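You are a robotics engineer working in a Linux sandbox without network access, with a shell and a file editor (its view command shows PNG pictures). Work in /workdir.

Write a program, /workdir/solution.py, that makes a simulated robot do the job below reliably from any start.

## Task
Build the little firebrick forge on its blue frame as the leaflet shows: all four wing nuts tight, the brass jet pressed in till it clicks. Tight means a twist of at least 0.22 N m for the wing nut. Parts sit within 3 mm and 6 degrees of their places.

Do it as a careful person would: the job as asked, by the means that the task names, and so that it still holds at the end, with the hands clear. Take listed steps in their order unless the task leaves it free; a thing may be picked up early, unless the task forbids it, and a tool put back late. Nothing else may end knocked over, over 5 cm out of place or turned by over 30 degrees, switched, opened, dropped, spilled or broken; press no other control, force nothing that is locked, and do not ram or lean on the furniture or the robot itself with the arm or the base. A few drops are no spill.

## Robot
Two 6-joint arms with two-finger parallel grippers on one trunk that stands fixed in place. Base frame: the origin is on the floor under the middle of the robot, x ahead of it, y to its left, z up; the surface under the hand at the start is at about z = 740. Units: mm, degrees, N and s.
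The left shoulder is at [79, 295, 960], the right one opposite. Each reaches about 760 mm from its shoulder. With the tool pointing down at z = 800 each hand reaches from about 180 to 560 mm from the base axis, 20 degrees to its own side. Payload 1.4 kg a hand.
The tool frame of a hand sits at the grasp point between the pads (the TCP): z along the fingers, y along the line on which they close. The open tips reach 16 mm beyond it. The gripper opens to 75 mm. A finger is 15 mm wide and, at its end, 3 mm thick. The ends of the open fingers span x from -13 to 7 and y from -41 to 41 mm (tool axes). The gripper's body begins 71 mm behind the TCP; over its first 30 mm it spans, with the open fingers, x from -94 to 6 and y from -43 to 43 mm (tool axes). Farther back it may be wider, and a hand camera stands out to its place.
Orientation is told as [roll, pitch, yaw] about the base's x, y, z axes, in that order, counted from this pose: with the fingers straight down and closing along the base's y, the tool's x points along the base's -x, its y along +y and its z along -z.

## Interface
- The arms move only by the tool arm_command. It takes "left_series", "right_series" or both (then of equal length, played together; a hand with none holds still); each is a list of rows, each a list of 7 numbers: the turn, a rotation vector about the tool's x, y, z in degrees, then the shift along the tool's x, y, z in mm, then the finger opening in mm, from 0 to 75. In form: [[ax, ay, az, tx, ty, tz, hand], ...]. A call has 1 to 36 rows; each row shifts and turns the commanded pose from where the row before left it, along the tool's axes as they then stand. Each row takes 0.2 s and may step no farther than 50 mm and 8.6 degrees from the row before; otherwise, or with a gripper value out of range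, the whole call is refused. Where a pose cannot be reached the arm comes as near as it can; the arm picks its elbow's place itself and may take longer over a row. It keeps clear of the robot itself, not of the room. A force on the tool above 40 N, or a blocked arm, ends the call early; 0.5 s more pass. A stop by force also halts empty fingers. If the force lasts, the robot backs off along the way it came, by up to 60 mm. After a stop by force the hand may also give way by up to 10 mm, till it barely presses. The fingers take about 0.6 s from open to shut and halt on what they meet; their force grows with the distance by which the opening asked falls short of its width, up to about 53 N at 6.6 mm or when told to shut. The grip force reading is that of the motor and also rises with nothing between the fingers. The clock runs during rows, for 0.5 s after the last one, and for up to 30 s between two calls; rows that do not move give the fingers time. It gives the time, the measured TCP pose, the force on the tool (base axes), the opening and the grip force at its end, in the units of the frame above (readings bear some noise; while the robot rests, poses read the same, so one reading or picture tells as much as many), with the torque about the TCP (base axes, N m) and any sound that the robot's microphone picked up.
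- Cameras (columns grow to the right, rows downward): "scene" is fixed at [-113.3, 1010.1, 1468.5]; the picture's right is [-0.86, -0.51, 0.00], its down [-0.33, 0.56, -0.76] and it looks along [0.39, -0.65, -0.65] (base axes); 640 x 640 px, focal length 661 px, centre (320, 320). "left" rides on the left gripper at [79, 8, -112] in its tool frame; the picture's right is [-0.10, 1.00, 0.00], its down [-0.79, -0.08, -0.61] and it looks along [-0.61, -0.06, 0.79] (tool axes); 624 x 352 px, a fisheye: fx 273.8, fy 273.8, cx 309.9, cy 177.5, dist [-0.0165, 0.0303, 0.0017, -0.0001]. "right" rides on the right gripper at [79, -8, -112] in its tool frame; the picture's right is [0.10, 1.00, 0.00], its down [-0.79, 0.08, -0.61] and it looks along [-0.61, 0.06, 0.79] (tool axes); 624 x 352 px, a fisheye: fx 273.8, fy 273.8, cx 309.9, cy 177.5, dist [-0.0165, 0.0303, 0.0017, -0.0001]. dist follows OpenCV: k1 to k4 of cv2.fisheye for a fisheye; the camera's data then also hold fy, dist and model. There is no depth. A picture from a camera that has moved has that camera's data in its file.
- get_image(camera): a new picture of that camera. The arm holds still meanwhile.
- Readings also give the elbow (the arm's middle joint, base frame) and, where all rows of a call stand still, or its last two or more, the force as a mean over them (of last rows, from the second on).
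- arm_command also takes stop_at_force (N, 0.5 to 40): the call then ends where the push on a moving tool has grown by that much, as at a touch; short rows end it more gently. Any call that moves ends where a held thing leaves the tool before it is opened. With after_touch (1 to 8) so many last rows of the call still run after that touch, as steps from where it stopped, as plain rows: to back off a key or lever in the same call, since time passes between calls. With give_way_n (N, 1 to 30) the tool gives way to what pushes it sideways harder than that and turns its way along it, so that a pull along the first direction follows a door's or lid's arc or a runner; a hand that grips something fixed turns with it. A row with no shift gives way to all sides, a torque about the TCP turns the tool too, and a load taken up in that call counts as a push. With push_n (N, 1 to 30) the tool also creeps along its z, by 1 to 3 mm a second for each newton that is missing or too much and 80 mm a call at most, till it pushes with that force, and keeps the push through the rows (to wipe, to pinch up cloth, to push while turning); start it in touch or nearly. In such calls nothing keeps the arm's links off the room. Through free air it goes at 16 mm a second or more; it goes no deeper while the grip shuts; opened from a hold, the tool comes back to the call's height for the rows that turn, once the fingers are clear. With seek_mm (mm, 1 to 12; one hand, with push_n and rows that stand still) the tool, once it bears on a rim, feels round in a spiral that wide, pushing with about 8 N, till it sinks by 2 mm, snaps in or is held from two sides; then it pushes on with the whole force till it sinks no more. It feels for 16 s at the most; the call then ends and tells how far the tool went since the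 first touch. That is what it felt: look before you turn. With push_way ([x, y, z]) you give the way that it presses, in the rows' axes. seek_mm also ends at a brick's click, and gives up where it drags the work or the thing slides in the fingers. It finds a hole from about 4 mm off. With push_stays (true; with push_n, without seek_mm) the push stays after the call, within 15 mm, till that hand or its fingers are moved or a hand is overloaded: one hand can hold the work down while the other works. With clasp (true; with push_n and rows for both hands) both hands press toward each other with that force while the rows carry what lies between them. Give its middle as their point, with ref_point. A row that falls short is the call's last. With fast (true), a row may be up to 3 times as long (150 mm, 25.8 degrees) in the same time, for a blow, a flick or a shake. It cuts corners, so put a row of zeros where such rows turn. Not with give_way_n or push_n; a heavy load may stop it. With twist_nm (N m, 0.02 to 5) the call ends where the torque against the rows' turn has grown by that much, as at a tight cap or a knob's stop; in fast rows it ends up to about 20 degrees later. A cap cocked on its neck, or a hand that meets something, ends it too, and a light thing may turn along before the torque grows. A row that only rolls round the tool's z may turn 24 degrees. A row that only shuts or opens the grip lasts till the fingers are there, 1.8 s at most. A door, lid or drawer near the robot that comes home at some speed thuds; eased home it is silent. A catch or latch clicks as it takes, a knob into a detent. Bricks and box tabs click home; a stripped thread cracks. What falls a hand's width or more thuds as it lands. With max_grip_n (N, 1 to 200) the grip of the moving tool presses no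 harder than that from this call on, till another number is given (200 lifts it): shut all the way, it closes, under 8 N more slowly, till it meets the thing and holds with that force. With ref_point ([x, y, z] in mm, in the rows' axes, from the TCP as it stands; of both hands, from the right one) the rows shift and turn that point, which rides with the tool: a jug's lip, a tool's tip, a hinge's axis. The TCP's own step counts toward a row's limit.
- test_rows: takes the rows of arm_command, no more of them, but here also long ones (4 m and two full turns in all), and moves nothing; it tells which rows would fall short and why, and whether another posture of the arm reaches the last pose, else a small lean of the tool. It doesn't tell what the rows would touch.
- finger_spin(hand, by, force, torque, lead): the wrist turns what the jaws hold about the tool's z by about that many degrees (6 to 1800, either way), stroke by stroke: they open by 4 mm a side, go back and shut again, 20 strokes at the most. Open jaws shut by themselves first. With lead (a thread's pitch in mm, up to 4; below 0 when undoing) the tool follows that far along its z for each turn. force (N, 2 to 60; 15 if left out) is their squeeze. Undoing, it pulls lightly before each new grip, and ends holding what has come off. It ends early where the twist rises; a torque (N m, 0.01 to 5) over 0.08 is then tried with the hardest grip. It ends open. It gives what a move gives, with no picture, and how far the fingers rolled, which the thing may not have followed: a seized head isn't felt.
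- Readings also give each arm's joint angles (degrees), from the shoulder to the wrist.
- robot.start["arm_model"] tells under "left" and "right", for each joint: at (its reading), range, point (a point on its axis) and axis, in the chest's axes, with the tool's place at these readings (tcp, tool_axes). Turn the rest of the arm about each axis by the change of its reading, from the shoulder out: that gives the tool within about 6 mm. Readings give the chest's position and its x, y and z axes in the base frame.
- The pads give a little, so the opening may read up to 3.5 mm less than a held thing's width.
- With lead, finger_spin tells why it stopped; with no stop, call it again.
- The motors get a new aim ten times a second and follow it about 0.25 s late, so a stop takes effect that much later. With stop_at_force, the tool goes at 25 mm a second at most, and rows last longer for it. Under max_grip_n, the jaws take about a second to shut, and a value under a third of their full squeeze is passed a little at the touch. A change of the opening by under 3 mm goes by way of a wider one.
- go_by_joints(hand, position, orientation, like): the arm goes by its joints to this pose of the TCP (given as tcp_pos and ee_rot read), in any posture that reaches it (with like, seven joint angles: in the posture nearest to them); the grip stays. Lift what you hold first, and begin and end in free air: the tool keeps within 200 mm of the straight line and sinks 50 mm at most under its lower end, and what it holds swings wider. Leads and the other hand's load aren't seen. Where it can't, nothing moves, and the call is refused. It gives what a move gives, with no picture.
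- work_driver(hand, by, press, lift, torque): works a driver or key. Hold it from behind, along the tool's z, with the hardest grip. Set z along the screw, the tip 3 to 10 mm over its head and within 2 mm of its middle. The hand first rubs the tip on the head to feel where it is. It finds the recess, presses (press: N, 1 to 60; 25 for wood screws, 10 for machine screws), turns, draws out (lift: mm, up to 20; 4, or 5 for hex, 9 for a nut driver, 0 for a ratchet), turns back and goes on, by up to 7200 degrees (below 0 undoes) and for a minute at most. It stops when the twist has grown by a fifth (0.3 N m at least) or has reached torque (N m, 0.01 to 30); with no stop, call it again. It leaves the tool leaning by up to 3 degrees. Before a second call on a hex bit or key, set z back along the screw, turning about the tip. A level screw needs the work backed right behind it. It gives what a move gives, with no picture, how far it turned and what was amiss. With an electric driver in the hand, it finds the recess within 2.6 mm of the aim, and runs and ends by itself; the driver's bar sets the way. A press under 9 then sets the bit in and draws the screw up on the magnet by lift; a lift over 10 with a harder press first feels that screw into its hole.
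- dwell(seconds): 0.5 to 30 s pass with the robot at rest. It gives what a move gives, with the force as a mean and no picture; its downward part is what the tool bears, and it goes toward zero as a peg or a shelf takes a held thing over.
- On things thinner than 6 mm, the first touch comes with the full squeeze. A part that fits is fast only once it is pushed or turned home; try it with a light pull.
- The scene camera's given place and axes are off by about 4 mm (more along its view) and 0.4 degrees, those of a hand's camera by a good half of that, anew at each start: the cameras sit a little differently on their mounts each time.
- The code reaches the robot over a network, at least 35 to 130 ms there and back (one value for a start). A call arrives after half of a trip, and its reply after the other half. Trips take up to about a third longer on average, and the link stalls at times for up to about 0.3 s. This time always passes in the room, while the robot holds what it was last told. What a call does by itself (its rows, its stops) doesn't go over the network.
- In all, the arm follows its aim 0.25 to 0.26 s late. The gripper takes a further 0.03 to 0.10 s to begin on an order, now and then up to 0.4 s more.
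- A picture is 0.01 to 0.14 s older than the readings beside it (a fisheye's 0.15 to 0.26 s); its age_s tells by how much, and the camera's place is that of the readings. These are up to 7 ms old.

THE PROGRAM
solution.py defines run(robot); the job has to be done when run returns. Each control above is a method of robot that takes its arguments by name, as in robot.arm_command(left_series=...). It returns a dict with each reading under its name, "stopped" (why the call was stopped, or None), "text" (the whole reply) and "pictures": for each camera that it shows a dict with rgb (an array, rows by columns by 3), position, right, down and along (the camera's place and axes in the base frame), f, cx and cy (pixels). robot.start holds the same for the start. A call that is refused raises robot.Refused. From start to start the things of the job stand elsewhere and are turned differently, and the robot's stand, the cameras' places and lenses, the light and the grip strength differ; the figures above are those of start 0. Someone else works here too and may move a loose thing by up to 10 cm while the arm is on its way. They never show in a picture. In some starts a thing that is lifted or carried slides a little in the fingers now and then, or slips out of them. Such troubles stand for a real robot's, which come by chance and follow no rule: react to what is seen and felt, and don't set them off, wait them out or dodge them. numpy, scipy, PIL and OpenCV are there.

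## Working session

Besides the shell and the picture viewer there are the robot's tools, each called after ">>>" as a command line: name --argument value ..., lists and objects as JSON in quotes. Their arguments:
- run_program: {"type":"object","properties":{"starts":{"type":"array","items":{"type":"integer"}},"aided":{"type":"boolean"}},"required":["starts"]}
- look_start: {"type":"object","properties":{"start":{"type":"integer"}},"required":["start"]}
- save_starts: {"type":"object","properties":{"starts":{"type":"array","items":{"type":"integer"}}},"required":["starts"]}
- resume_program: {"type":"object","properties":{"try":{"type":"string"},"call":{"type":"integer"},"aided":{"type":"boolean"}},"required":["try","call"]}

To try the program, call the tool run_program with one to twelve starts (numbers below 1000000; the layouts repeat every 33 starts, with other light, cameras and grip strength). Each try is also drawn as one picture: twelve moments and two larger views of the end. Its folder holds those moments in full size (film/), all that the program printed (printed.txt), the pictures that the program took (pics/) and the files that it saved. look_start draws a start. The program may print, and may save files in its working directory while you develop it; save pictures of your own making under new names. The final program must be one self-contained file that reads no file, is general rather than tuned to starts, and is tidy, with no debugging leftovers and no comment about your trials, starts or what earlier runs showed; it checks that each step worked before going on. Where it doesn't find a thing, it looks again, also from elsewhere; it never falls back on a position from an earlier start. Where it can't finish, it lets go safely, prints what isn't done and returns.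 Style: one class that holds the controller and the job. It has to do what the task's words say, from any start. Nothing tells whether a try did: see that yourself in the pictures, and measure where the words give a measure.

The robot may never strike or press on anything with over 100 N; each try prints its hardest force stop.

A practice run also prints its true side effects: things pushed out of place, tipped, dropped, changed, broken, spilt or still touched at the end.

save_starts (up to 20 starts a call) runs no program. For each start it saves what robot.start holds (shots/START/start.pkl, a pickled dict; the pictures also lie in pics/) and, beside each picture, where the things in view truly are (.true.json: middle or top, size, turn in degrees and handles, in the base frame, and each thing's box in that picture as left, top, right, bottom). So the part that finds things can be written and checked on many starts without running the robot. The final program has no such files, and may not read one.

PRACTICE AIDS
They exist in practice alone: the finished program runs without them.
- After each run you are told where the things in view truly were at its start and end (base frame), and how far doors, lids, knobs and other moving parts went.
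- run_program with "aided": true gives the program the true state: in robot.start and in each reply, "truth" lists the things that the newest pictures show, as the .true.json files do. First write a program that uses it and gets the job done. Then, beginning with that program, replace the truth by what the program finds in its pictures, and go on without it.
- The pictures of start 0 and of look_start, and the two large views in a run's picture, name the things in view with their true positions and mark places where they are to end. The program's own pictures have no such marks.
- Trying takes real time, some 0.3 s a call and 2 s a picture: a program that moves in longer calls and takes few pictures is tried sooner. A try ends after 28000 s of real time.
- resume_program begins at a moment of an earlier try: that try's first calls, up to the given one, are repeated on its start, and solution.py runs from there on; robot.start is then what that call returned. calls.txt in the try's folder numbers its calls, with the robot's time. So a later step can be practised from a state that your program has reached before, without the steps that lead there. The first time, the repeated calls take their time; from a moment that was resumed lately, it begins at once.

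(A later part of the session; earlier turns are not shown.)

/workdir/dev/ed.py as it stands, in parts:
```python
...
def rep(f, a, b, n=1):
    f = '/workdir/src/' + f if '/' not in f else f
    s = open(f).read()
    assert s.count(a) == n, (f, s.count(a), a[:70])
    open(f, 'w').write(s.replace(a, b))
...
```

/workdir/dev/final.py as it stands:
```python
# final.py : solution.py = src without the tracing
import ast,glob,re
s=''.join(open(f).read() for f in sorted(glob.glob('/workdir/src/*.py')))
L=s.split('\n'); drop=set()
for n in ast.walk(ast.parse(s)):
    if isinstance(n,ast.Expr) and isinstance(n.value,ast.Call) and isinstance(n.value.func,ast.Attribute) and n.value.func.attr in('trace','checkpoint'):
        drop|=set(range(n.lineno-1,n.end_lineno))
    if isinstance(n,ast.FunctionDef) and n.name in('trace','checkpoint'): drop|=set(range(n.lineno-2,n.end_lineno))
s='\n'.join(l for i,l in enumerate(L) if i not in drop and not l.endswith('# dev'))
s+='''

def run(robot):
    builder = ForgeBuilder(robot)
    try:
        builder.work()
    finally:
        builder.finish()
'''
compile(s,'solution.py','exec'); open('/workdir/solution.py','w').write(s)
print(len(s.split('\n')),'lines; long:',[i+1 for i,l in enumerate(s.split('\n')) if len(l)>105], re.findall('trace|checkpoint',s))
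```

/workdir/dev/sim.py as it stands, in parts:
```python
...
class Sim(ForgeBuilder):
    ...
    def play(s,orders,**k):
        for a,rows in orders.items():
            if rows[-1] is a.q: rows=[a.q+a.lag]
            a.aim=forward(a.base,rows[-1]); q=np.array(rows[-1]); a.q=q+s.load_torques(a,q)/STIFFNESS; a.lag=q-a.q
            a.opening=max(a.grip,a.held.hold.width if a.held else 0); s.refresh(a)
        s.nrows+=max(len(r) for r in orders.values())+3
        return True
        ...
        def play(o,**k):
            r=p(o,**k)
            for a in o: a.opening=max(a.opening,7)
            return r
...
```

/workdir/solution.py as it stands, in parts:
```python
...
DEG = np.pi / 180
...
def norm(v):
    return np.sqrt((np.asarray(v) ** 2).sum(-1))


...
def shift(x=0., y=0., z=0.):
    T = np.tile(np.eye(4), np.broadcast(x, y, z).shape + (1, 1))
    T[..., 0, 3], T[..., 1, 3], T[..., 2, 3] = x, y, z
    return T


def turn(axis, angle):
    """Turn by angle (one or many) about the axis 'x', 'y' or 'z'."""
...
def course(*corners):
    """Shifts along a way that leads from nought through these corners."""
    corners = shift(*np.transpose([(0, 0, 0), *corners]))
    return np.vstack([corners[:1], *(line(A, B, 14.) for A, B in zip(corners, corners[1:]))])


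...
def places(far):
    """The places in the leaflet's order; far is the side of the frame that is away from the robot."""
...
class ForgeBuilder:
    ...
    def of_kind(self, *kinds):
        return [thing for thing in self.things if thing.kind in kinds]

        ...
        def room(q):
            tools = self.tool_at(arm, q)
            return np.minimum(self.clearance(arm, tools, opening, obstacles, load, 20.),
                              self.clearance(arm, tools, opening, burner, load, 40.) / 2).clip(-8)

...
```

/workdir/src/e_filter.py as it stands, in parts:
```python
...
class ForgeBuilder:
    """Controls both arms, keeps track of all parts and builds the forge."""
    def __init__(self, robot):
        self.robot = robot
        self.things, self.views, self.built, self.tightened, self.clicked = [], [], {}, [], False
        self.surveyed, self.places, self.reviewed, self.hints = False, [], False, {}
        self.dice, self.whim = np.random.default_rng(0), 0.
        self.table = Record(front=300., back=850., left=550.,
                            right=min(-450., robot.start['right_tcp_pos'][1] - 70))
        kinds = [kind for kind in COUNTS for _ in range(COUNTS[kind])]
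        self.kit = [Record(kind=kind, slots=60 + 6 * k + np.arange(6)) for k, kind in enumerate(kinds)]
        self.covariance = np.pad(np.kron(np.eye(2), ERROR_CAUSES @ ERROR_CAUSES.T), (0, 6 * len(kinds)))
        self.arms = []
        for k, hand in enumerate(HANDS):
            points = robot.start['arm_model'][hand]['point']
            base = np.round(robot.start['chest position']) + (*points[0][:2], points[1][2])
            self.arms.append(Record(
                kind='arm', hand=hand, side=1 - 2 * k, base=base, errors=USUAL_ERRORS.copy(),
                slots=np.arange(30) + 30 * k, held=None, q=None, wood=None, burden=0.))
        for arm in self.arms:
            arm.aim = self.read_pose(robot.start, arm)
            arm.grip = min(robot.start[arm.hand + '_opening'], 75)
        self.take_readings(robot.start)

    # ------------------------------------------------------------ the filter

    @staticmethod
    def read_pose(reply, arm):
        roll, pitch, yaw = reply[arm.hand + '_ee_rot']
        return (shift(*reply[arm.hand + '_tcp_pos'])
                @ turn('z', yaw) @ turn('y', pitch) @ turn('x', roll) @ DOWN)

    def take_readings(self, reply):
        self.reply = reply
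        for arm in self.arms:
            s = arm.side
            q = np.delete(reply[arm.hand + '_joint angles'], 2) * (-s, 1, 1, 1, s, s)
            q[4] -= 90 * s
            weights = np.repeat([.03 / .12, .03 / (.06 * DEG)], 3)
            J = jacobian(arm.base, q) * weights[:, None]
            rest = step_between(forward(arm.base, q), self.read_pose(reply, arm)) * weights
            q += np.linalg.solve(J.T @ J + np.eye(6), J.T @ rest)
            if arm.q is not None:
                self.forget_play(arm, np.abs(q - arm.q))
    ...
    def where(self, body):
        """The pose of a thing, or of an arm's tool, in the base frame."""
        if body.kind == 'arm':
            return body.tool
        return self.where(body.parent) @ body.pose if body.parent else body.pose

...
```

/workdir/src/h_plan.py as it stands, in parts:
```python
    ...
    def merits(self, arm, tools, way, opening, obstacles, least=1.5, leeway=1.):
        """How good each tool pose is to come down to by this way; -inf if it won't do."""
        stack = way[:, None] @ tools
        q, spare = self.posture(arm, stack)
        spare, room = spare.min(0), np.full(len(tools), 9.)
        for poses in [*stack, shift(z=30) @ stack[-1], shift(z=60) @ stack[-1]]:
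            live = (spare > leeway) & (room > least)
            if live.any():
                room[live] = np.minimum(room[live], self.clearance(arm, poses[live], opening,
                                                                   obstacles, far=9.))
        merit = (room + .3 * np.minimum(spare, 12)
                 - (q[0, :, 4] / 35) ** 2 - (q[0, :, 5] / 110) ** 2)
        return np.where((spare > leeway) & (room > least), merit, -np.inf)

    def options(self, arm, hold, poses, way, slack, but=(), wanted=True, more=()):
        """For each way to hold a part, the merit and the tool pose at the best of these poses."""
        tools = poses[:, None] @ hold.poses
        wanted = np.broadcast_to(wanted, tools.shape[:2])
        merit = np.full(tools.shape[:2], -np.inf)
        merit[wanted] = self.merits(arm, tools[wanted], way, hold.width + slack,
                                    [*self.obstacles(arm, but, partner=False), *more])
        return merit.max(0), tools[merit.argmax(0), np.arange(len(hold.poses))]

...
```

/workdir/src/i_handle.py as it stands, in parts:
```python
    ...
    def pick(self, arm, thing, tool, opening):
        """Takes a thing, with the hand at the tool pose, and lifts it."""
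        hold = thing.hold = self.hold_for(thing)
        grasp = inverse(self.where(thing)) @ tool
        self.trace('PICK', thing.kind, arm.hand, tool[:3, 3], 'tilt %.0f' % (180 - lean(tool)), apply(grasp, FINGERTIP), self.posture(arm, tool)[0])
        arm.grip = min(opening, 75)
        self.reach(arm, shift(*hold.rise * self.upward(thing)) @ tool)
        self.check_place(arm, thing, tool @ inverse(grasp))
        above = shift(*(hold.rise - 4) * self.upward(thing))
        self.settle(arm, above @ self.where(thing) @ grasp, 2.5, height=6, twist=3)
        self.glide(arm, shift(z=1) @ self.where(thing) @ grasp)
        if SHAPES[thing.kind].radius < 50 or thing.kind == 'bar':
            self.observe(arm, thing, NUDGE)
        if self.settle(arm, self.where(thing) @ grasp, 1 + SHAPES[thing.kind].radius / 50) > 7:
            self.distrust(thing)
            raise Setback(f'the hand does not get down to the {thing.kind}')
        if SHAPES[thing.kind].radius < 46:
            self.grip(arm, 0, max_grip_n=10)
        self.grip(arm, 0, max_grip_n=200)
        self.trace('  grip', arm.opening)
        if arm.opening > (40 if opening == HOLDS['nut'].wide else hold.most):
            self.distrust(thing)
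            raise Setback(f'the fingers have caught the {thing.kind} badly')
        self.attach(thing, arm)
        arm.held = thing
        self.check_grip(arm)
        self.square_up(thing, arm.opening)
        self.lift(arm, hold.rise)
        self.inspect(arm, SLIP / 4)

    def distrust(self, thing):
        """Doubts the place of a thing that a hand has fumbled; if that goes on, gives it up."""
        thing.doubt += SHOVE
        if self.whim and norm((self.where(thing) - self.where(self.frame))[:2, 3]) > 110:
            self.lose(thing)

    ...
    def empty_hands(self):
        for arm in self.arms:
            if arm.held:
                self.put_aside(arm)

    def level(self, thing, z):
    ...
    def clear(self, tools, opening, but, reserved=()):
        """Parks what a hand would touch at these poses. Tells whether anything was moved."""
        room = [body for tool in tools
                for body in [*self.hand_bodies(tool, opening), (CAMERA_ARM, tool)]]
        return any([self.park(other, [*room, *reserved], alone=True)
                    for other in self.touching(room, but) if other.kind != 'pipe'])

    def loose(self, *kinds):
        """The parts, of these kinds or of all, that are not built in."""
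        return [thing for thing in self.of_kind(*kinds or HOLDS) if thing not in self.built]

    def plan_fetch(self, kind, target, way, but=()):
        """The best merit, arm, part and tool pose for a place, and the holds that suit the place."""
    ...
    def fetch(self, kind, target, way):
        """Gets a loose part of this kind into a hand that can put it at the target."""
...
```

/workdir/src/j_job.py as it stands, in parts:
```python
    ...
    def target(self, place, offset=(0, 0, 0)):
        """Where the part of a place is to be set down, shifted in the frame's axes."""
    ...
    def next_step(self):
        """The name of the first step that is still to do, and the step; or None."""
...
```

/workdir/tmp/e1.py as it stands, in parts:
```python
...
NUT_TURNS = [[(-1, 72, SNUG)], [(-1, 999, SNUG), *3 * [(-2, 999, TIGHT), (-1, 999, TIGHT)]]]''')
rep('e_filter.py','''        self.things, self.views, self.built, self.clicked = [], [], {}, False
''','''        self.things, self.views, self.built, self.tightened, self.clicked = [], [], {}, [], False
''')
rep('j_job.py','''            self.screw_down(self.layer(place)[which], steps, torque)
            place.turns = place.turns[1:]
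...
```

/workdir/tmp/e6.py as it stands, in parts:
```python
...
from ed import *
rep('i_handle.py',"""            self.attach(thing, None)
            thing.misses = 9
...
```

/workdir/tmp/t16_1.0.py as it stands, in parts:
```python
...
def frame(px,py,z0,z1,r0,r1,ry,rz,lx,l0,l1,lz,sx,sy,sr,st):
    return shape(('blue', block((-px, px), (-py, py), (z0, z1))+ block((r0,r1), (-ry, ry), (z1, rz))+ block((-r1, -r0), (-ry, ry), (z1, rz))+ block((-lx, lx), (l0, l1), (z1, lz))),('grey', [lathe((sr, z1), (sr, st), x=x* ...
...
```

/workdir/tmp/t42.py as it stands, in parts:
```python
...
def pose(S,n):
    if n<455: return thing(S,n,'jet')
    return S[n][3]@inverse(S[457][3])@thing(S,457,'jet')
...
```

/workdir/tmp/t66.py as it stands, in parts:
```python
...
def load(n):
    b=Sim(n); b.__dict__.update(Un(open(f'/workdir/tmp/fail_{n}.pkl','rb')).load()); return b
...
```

>>> run_program --starts '[416,426,400,403]'

```text
start 416: the program ran to its end; ended at 2062 s after 1136 calls; force stops 0; side effects: none; picture: runs/055_start416/film.png
truly, at the start (base frame, mm): forge frame middle [529.0, -31.0, 822.0], turned 146.0 degrees; flat firebrick middle [323.0, 157.0, 756.0], turned 3.0 degrees; flat firebrick middle [554.0, 160.0, 756.0], turned 3.0 degrees; flat firebrick middle [358.0, 253.0, 756.0], turned -8.0 degrees; flat firebrick middle [535.0, 239.0, 756.0], turned -3.0 degrees; flat firebrick middle [368.0, 375.0, 756.0], turned -7.0 degrees; bored firebrick middle [542.0, 394.0, 756.0], turned -92.0 degrees; long firebrick middle [488.0, -196.0, 768.0], turned -89.0 degrees; clamp bar middle [295.0, -89.0, 745.0], turned -77.0 degrees; long firebrick middle [517.0, -291.0, 768.0], turned -67.0 degrees; clamp bar middle [356.0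, -100.0, 745.0], turned -90.0 degrees; short firebrick middle [409.0, -535.0, 768.0], turned -31.0 degrees; burner nozzle middle [654.0, -241.0, 763.0], turned 138.0 degrees; burner pipe middle [367.0, -313.0, 796.0], turned -97.0 degrees; air bell middle [562.0, -526.0, 765.0], turned -130.0 degrees; wing nut middle [513.0, -380.0, 749.0], turned 58.0 degrees
truly, at the end (base frame, mm): forge frame middle [369.0, -16.0, 822.0], turned 169.0 degrees; flat firebrick middle [358.0, -71.0, 865.0], turned -12.0 degrees; flat firebrick middle [380.0, 38.0, 865.0], turned -12.0 degrees; flat firebrick middle [358.0, -70.0, 776.0], turned -11.0 degrees; flat firebrick middle [369.0, -15.0, 776.0], turned -10.0 degrees; flat firebrick middle [380.0, 39.0, 776.0], turned -10.0 degrees; bored firebrick middle [368.0, -16.0, 865.0], turned 168.0 degrees; long firebrick middle [314.0, -4.0, 820.0], turned -11.0 degrees; clamp bar middle [357.0, -70.0, 886.0], turned -11.0 degrees; long firebrick middle [424.0, -26.0, 820.0], turned -11.0 degrees; clamp bar middle [380.0, 37.0, 886.0], turned -11.0 degrees; short firebrick middle [355.0, -76.0, 820.0], turned -11.0 degrees; burner nozzle middle [367.0, -17.0, 880.0], turned -175.0 degrees; burner pipe middle [367.0, -16.0, 925.0], turned -50.0 degrees; air bell middle [368.0, -16.0, 975.0], turned -59.0 degrees; wing nut middle [299.0, 53.0, 899.0], turned 11.0 degrees
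The forge is built: the bricks are seen 0.5, 1.5, 1.2, 1.0, 0.7, 1.4, 0.5, 1.1, 0.6 mm off their places, the nuts took 0.53, 0.59, 1.34, 0.56 N m, and the jet is home.

start 426: the program ran to its end; ended at 2516 s after 1450 calls; force stops 0; side effects: none; picture: runs/055_start426/film.png
truly, at the start (base frame, mm): forge frame middle [469.0, 147.0, 822.0], turned -84.0 degrees; flat firebrick middle [281.0, 311.0, 756.0], turned -1.0 degrees; flat firebrick middle [513.0, 308.0, 756.0], turned 1.0 degrees; flat firebrick middle [317.0, 393.0, 756.0], turned -7.0 degrees; flat firebrick middle [557.0, 404.0, 756.0], turned -171.0 degrees; flat firebrick middle [278.0, 536.0, 756.0], turned -138.0 degrees; bored firebrick middle [488.0, 529.0, 756.0], turned 12.0 degrees; long firebrick middle [583.0, -60.0, 768.0], turned 92.0 degrees; clamp bar middle [230.0, 99.0, 745.0], turned -94.0 degrees; long firebrick middle [565.0, -126.0, 768.0], turned -87.0 degrees; clamp bar middle [303.0, 81.0, 745.0], turned -87.0 degrees; short firebrick middle [620.0, 43.0, 768.0], turned -76.0 degrees; burner nozzle middle [392.0, -333.0, 763.0], turned 137.0 degrees; burner pipe middle [362.0, -256.0, 796.0], turned -109.0 degrees; air bell middle [426.0, -157.0, 765.0], turned -175.0 degrees; wing nut middle [454.0, -58.0, 749.0], turned -102.0 degrees
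truly, at the end (base frame, mm): forge frame middle [369.0, 68.0, 822.0], turned -88.0 degrees; flat firebrick middle [313.0, 65.0, 865.0], turned -89.0 degrees; flat firebrick middle [424.0, 69.0, 776.0], turned -88.0 degrees; flat firebrick middle [313.0, 65.0, 776.0], turned -90.0 degrees; flat firebrick middle [367.0, 68.0, 776.0], turned 90.0 degrees; flat firebrick middle [425.0, 68.0, 865.0], turned 91.0 degrees; bored firebrick middle [369.0, 67.0, 865.0], turned -89.0 degrees; long firebrick middle [366.0, 125.0, 820.0], turned 92.0 degrees; clamp bar middle [313.0, 67.0, 886.0], turned -88.0 degrees; long firebrick middle [370.0, 12.0, 820.0], turned -88.0 degrees; clamp bar middle [422.0, 70.0, 886.0], turned -88.0 degrees; burner nozzle middle [368.0, 66.0, 880.0], turned -173.0 degrees; burner pipe middle [368.0, 66.0, 925.0], turned -60.0 degrees; air bell middle [369.0, 66.0, 975.0], turned 177.0 degrees; wing nut middle [421.0, 151.0, 899.0], turned -71.0 degrees; wing nut middle [426.0, -12.0, 899.0], turned 121.0 degrees
part 6, short: the short brick has to be set again
part 14, nut: the hand does not get down to the nut
part 15, nut: the nut is not where it was
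part 19, jet: the jet is not where it was
part 19, jet: the hand does not get down to the jet
part 19, jet: the hand does not get down to the jet
part 19, jet: the hand does not get down to the jet
part 19, jet: the hand does not get down to the jet
part 19, jet: the hand does not get down to the jet
part 19, jet: the hand does not get down to the jet
part 19, jet: the hand does not get down to the jet
Not done: part 19, jet, and all after it.

start 400: the program ran to its end; ended at 2091 s after 1215 calls; force stops 0; side effects: none; picture: runs/055_start400/film.png
truly, at the start (base frame, mm): forge frame middle [494.0, -2.0, 822.0], turned -1.0 degrees; flat firebrick middle [327.0, 168.0, 756.0], turned 3.0 degrees; flat firebrick middle [507.0, 150.0, 756.0], turned 0.0 degrees; flat firebrick middle [363.0, 289.0, 756.0], turned 23.0 degrees; flat firebrick middle [581.0, 283.0, 756.0], turned -6.0 degrees; flat firebrick middle [399.0, 488.0, 756.0], turned -15.0 degrees; bored firebrick middle [554.0, 451.0, 756.0], turned -67.0 degrees; long firebrick middle [514.0, -162.0, 768.0], turned -103.0 degrees; clamp bar middle [272.0, 20.0, 745.0], turned -85.0 degrees; long firebrick middle [450.0, -304.0, 768.0], turned 180.0 degrees; clamp bar middle [333.0, 14.0, 745.0], turned 93.0 degrees; short firebrick middle [610.0, -454.0, 768.0], turned 101.0 degrees; burner nozzle middle [667.0, -98.0, 763.0], turned -112.0 degrees; burner pipe middle [375.0, -182.0, 796.0], turned -73.0 degrees; air bell middle [664.0, -217.0, 765.0], turned 135.0 degrees; wing nut middle [608.0, -301.0, 749.0], turned -160.0 degrees
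truly, at the end (base frame, mm): forge frame middle [396.0, 2.0, 822.0], turned -2.0 degrees; flat firebrick middle [398.0, 57.0, 865.0], turned -3.0 degrees; flat firebrick middle [397.0, 58.0, 776.0], turned -1.0 degrees; flat firebrick middle [396.0, -54.0, 776.0], turned -1.0 degrees; flat firebrick middle [396.0, 1.0, 776.0], turned -1.0 degrees; flat firebrick middle [398.0, -54.0, 865.0], turned -3.0 degrees; bored firebrick middle [395.0, 1.0, 865.0], turned -3.0 degrees; long firebrick middle [452.0, 0.0, 820.0], turned -1.0 degrees; clamp bar middle [396.0, -53.0, 886.0], turned -2.0 degrees; long firebrick middle [340.0, 3.0, 820.0], turned -1.0 degrees; clamp bar middle [399.0, 56.0, 886.0], turned 178.0 degrees; short firebrick middle [396.0, 66.0, 820.0], turned 178.0 degrees; burner nozzle middle [396.0, 1.0, 880.0], turned -96.0 degrees; burner pipe middle [396.0, 2.0, 925.0], turned -58.0 degrees; air bell middle [396.0, 2.0, 975.0], turned 158.0 degrees; wing nut middle [316.0, 59.0, 899.0], turned 142.0 degrees
part 4, long: the long is not in the hand
part 10, bar: the bar is not in the hand
The forge is built: the bricks are seen 1.9, 2.0, 1.2, 1.4, 0.3, 1.4, 0.6, 1.3, 1.4 mm off their places, the nuts took 0.50, 0.58, 0.56, 0.58 N m, and the jet is home.

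start 403: the program ran to its end; ended at 2151 s after 1213 calls; force stops 0; side effects: none; picture: runs/055_start403/film.png
truly, at the start (base frame, mm): forge frame middle [450.0, 94.0, 822.0], turned -97.0 degrees; flat firebrick middle [277.0, 258.0, 756.0], turned -4.0 degrees; flat firebrick middle [499.0, 248.0, 756.0], turned 2.0 degrees; flat firebrick middle [302.0, 354.0, 756.0], turned 0.0 degrees; flat firebrick middle [479.0, 372.0, 756.0], turned 9.0 degrees; flat firebrick middle [295.0, 518.0, 756.0], turned 51.0 degrees; bored firebrick middle [515.0, 529.0, 756.0], turned 116.0 degrees; long firebrick middle [642.0, -341.0, 768.0], turned 11.0 degrees; clamp bar middle [237.0, 74.0, 745.0], turned -97.0 degrees; long firebrick middle [475.0, -249.0, 768.0], turned -70.0 degrees; clamp bar middle [305.0, 38.0, 745.0], turned -94.0 degrees; short firebrick middle [419.0, -370.0, 768.0], turned -166.0 degrees; burner nozzle middle [622.0, 12.0, 763.0], turned -171.0 degrees; burner pipe middle [333.0, -255.0, 796.0], turned -91.0 degrees; air bell middle [410.0, -132.0, 765.0], turned -55.0 degrees; wing nut middle [496.0, -97.0, 749.0], turned 112.0 degrees
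truly, at the end (base frame, mm): forge frame middle [426.0, 32.0, 822.0], turned -88.0 degrees; flat firebrick middle [371.0, 30.0, 865.0], turned -89.0 degrees; flat firebrick middle [425.0, 33.0, 776.0], turned -89.0 degrees; flat firebrick middle [481.0, 34.0, 865.0], turned -89.0 degrees; flat firebrick middle [481.0, 35.0, 776.0], turned -89.0 degrees; flat firebrick middle [370.0, 30.0, 776.0], turned -89.0 degrees; bored firebrick middle [426.0, 32.0, 865.0], turned -89.0 degrees; long firebrick middle [422.0, 88.0, 820.0], turned 92.0 degrees; clamp bar middle [482.0, 35.0, 886.0], turned -88.0 degrees; long firebrick middle [428.0, -25.0, 820.0], turned -89.0 degrees; clamp bar middle [371.0, 30.0, 886.0], turned -89.0 degrees; burner nozzle middle [426.0, 31.0, 880.0], turned -129.0 degrees; burner pipe middle [426.0, 32.0, 925.0], turned -56.0 degrees; air bell middle [426.0, 32.0, 975.0], turned -26.0 degrees; wing nut middle [373.0, -51.0, 900.0], turned 124.0 degrees; wing nut middle [479.0, 115.0, 899.0], turned 168.0 degrees
part 6, short: the short brick has to be set again
part 8, bored: the bored is not where it was
The forge is built: the bricks are seen 1.4, 1.0, 0.4, 0.9, 2.2, 0.4, 0.5, 0.6, 0.1 mm off their places, the nuts took 0.59, 0.57, 0.53, 0.50 N m, and the jet is home.
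```

```bash
cd /workdir && python - <<'E'
import glob,os,time
for d in sorted(glob.glob('runs/05[2-5]_*')):
    F=glob.glob(d+'/pics/*.png'); T=sorted(os.path.getmtime(f) for f in F)
    f=lambda t:time.strftime('%H:%M:%S',time.gmtime(t))
    if T: print(d,len(F),f(os.path.getmtime(d+'/solution.py')),f(T[0]),f(T[len(T)//2]),f(T[-1]),f(os.path.getmtime(d+'/printed.txt')))
E
python - <<'E'
import json,glob,numpy as np,re
F=[(int(m[0][0]),m[0][1],f) for f in glob.glob('/workdir/runs/055_start426/pics/*.json') for m in [re.findall(r'/(\d+)_([a-z]+)\.json',f)] if m]
for n,h,f in sorted(F)[-62:]:
    d=json.load(open(f)); print(n,h[0],np.round(d['position']).astype(int),np.round(d['along'],2))
E
```

```text
runs/052_start209 306 07:01:31 00:00:00 00:00:00 00:00:00 07:57:01
runs/052_start212 566 07:01:36 00:00:00 00:00:00 00:00:00 08:21:06
runs/052_start218 20 07:00:38 00:00:00 00:00:00 00:00:00 07:01:39
runs/052_start223 288 07:01:04 00:00:00 00:00:00 00:00:00 07:57:24
runs/052_start224 311 07:00:38 00:00:00 00:00:00 00:00:00 07:59:44
runs/052_start225 318 07:00:38 00:00:00 00:00:00 00:00:00 08:01:25
runs/052_start226 287 07:01:02 00:00:00 00:00:00 00:00:00 07:57:03
runs/052_start227 372 07:01:04 00:00:00 00:00:00 00:00:00 08:06:58
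runs/052_start230 265 07:00:38 00:00:00 00:00:00 00:00:00 07:55:41
runs/052_start232 325 07:01:34 00:00:00 00:00:00 00:00:00 07:59:05
runs/052_start234 347 07:01:35 00:00:00 00:00:00 00:00:00 08:04:48
runs/052_start238 301 07:01:05 00:00:00 00:00:00 00:00:00 07:56:28
runs/053_start232 12 08:29:58 00:00:00 00:00:00 00:00:00 08:29:58
runs/054_start330 333 08:39:16 00:00:00 00:00:00 00:00:00 09:38:33
runs/054_start335 348 08:38:24 00:00:00 00:00:00 00:00:00 09:33:13
runs/054_start336 316 08:39:18 00:00:00 00:00:00 00:00:00 09:29:21
runs/054_start339 314 08:38:50 00:00:00 00:00:00 00:00:00 09:34:45
runs/054_start340 375 08:39:17 00:00:00 00:00:00 00:00:00 09:36:52
runs/054_start344 269 08:38:25 00:00:00 00:00:00 00:00:00 09:27:44
runs/054_start346 309 08:38:51 00:00:00 00:00:00 00:00:00 09:31:23
runs/054_start349 370 08:38:24 00:00:00 00:00:00 00:00:00 09:34:54
runs/054_start350 705 08:38:25 00:00:00 00:00:00 00:00:00 10:10:12
runs/054_start353 356 08:38:48 00:00:00 00:00:00 00:00:00 09:32:31
runs/054_start360 353 08:39:16 00:00:00 00:00:00 00:00:00 09:26:15
runs/054_start361 338 08:38:48 00:00:00 00:00:00 00:00:00 09:36:14
runs/055_start400 322 10:22:47 00:00:00 00:00:00 00:00:00 11:25:41
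runs/055_start403 319 10:22:44 00:00:00 00:00:00 00:00:00 11:23:56
runs/055_start416 291 10:22:48 00:00:00 00:00:00 00:00:00 11:25:28
runs/055_start426 394 10:22:48 00:00:00 00:00:00 00:00:00 11:31:46
1286 l [ 119 -118  950] [ 0.5  -0.17 -0.85]
1289 l [ 116 -119  901] [ 0.49 -0.15 -0.86]
1293 l [ 118 -118  941] [ 0.49 -0.14 -0.86]
1295 l [ 124 -122  930] [ 0.48 -0.14 -0.86]
1298 l [ 126 -122  900] [ 0.47 -0.14 -0.87]
1302 l [ 126 -120  943] [ 0.47 -0.14 -0.87]
1304 l [ 324 -107  858] [-0.95 -0.27 -0.15]
1307 l [ 321 -104  820] [-0.95 -0.26 -0.15]
1318 l [ 322 -103  853] [-0.95 -0.26 -0.15]
1321 r [ 198 -340 1100] [ 0.58 -0.03 -0.82]
1323 l [ 297   23 1059] [ 0.88 -0.4  -0.24]
1326 r [245 -99 992] [ 0.83  0.48 -0.28]
1329 l [ 244   -4 1056] [ 0.78 -0.52 -0.36]
1331 l [ 163 -117  930] [ 0.58 -0.4  -0.71]
1333 l [405 -91 942] [-0.15 -0.82 -0.56]
1335 l [278 -38 936] [ 0.04 -0.75 -0.66]
1337 l [ 321 -102  855] [-0.95 -0.29 -0.15]
1340 l [323 -98 817] [-0.95 -0.28 -0.15]
1352 l [323 -95 848] [-0.95 -0.28 -0.15]
1355 r [ 196 -338 1100] [ 0.57 -0.04 -0.82]
1357 l [383 -90 985] [-0.15 -0.83 -0.54]
1359 l [ 370 -106  912] [-0.21 -0.76 -0.62]
1362 r [ 175 -208  931] [ 0.63  0.35 -0.7 ]
1366 l [ 323 -102  858] [-0.94 -0.29 -0.15]
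1369 l [322 -99 823] [-0.95 -0.29 -0.15]
1376 l [324 -98 856] [-0.95 -0.29 -0.15]
1379 r [ 198 -339 1102] [ 0.57 -0.04 -0.82]
1381 l [ 320  189 1078] [ 0.82 -0.41 -0.4 ]
1383 l [220 164 958] [ 0.99 -0.03 -0.16]
1386 r [ 219   78 1020] [ 0.67  0.71 -0.22]
1389 l [373 -48 934] [-0.14 -0.77 -0.62]
1392 r [ 186 -159  932] [ 0.58 -0.1  -0.81]
1394 r [ 266 -221  909] [ 0.35  0.85 -0.39]
1399 l [ 324 -104  858] [-0.95 -0.28 -0.15]
1402 l [ 320 -100  831] [-0.95 -0.27 -0.15]
1413 l [321 -98 864] [-0.95 -0.28 -0.15]
1416 r [ 194 -338 1101] [ 0.58 -0.04 -0.81]
1420 r [ 162 -183  922] [ 0.65 -0.05 -0.76]
1422 r [ 161 -158  916] [ 0.61  0.06 -0.79]
1424 r [ 208 -236  921] [ 0.46  0.83 -0.32]
1428 l [ 322 -103  857] [-0.95 -0.28 -0.15]
1431 l [ 321 -101  826] [-0.95 -0.27 -0.15]
1442 l [322 -98 857] [-0.95 -0.27 -0.15]
1445 r [ 194 -339 1101] [ 0.58 -0.04 -0.81]
1447 l [ 430  125 1095] [ 0.39 -0.79 -0.47]
1449 l [ 410  198 1036] [ 0.62 -0.54 -0.57]
1451 l [ 197   18 1011] [ 0.67 -0.71 -0.22]
1454 r [ 132 -159  980] [ 0.75  0.14 -0.65]
1456 r [ 127 -110  964] [ 0.87  0.22 -0.45]
1460 l [371 -75 948] [-0.04 -0.87 -0.49]
1464 r [ 241 -212  968] [ 0.15  0.83 -0.54]
1468 l [ 323 -103  856] [-0.95 -0.28 -0.15]
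1471 l [ 321 -101  830] [-0.95 -0.28 -0.15]
1482 l [321 -96 860] [-0.95 -0.27 -0.15]
1485 r [ 195 -338 1103] [ 0.58 -0.04 -0.81]
1489 r [ 154 -111  987] [ 0.7   0.1  -0.71]
1492 l [381 -66 938] [-0.05 -0.82 -0.57]
1495 r [ 196 -180  928] [ 0.55  0.23 -0.8 ]
1499 l [ 322 -103  859] [-0.94 -0.29 -0.15]
1502 l [ 321 -102  828] [-0.95 -0.28 -0.15]
1513 l [322 -98 862] [-0.95 -0.28 -0.15]
1516 r [ 199 -337 1102] [ 0.57 -0.04 -0.82]
```

View /workdir/runs/055_start426/film.png

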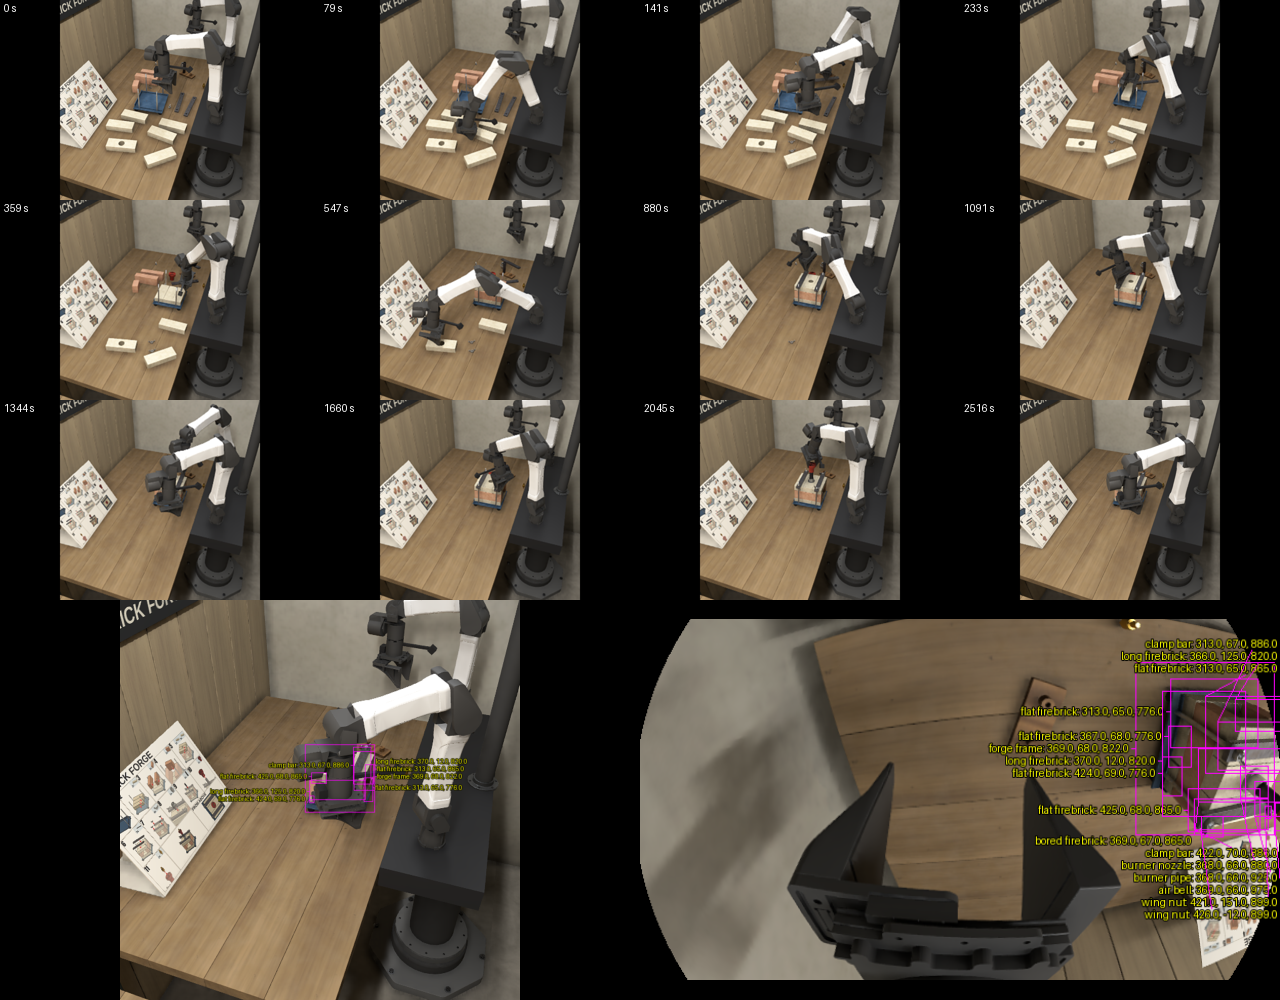

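```bash
cd /workdir && python - <<'E'
import sys; sys.path.insert(0,'dev')
from ed import *
rep('h_plan.py','''        spare, room = spare.min(0), np.full(len(tools), 9.)
''','''        spare, room = spare.min(0), np.full(len(tools), 9.)
        room[self.fumbles_near(arm, tools) > 1] = -np.inf
''')
rep('h_plan.py','''    def options(self, arm, hold,''','''    @staticmethod
    def fumbles_near(arm, tools):
        """How often, in this step, the hand has failed to get to about each of these poses."""
        count = np.zeros(len(tools))
        for tool in arm.fumbles:
            count += ((norm((tools - tool)[:, :3, 3]) < 60)
                      & ((tools * tool)[:, :3, :3].sum((1, 2)) > 1 + 2 * np.cos(40 * DEG)))
        return count

    def options(self, arm, hold,''')
rep('e_filter.py','wood=None, burden=0.))','wood=None, burden=0., fumbles=[]))')
rep('i_handle.py','''/ 50) > 7:
            self.distrust(thing)
''','''/ 50) > 7:
            arm.fumbles.append(tool)
            self.distrust(thing)
''')
rep('j_job.py','''                step()
            except''','''                step()
                for arm in self.arms:
                    arm.fumbles.clear()
            except''')
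E
python dev/final.py && cp solution.py tmp/solution_056.py && cp -r src src_bak_056
cat > tmp/t_f.py <<'E'
import sys; sys.path.insert(0,'/workdir/dev')
from sim import *
b=Sim(30)
for a in b.arms: a.fumbles=[]
b.frame.pose=shift(369,68,740)@turn('z',-88); b.places=places(1)
for p in b.places[:-1]:
    t=b.loose(p.kind)[0]; t.parent=b.frame; t.pose=p.pose.copy(); b.built[t]=p
j=b.of_kind('jet')[0]; j.pose=shift(207,-145,740); p=b.places[-1]
way=course(*p.entry @ b.where(b.frame)[:3,:3].T)
m,a,t,tool,w=b.plan_fetch('jet',b.target(p),way); print(m,a and a.hand,a and tool.round(1),flush=True)
if a:
    a.fumbles+=[tool,tool]; print(b.plan_fetch('jet',b.target(p),way)[0],flush=True)
else:
    b.arms[0].fumbles+=[shift(207,-145,770)]*2
b.fetch('jet',b.target(p),way); print(*[l[:90] for l in b.log if l[0]!=' '],sep='\n')
E
timeout 25 python tmp/t_f.py; tail -12 solution.py
cat >> solution.py <<'E'


def _with_time_limit(play, limit=64.5 * 60):
    import time
    began = time.monotonic()

    def limited(self, *args, **options):
        if time.monotonic() - began > limit:
            raise SystemExit(f'practice cut off at {self.next_step() and self.next_step()[0]}')
        return play(self, *args, **options)
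    return limited


ForgeBuilder.play = _with_time_limit(ForgeBuilder.play)
E
python -c "import solution"
```

```text
2729 lines; long: [] []
15.295286356958442 left [[   0.7    0.3   -0.7  214.6]
 [   0.2   -0.9   -0.2 -142.2]
 [  -0.7    0.    -0.7  776.2]
 [   0.     0.     0.     1. ]]
-inf
FETCH jet -inf [8, 7]
PARK jet [ 330. -120.] 24.4 0.0 -> 0.0
PICK jet right [ 205.57 -145.    776.5 ] tilt 0 [-2.03  0.   20.  ] [ 38.34  18.22 138.43 
BRING [ 330. -120.  740.] [ 27.72  35.25 109.81  37.64   0.71 -46.34]
FETCH jet 22.9 [8, 7]
PICK jet left [ 325.79 -116.51  777.47] tilt 28 [ 1.65 -0.6  22.63] [-60.83  45.03  91.66 
                                if part.kind in BRICKS)
            twists = ', '.join(f'{nut.twist:.2f}' for nut in self.of_kind('nut'))
            print(f'The forge is built: the bricks are seen {offsets} mm off their places, '
                  f'the nuts took {twists} N m, and the jet is home.')


def run(robot):
    builder = ForgeBuilder(robot)
    try:
        builder.work()
    finally:
        builder.finish()
```

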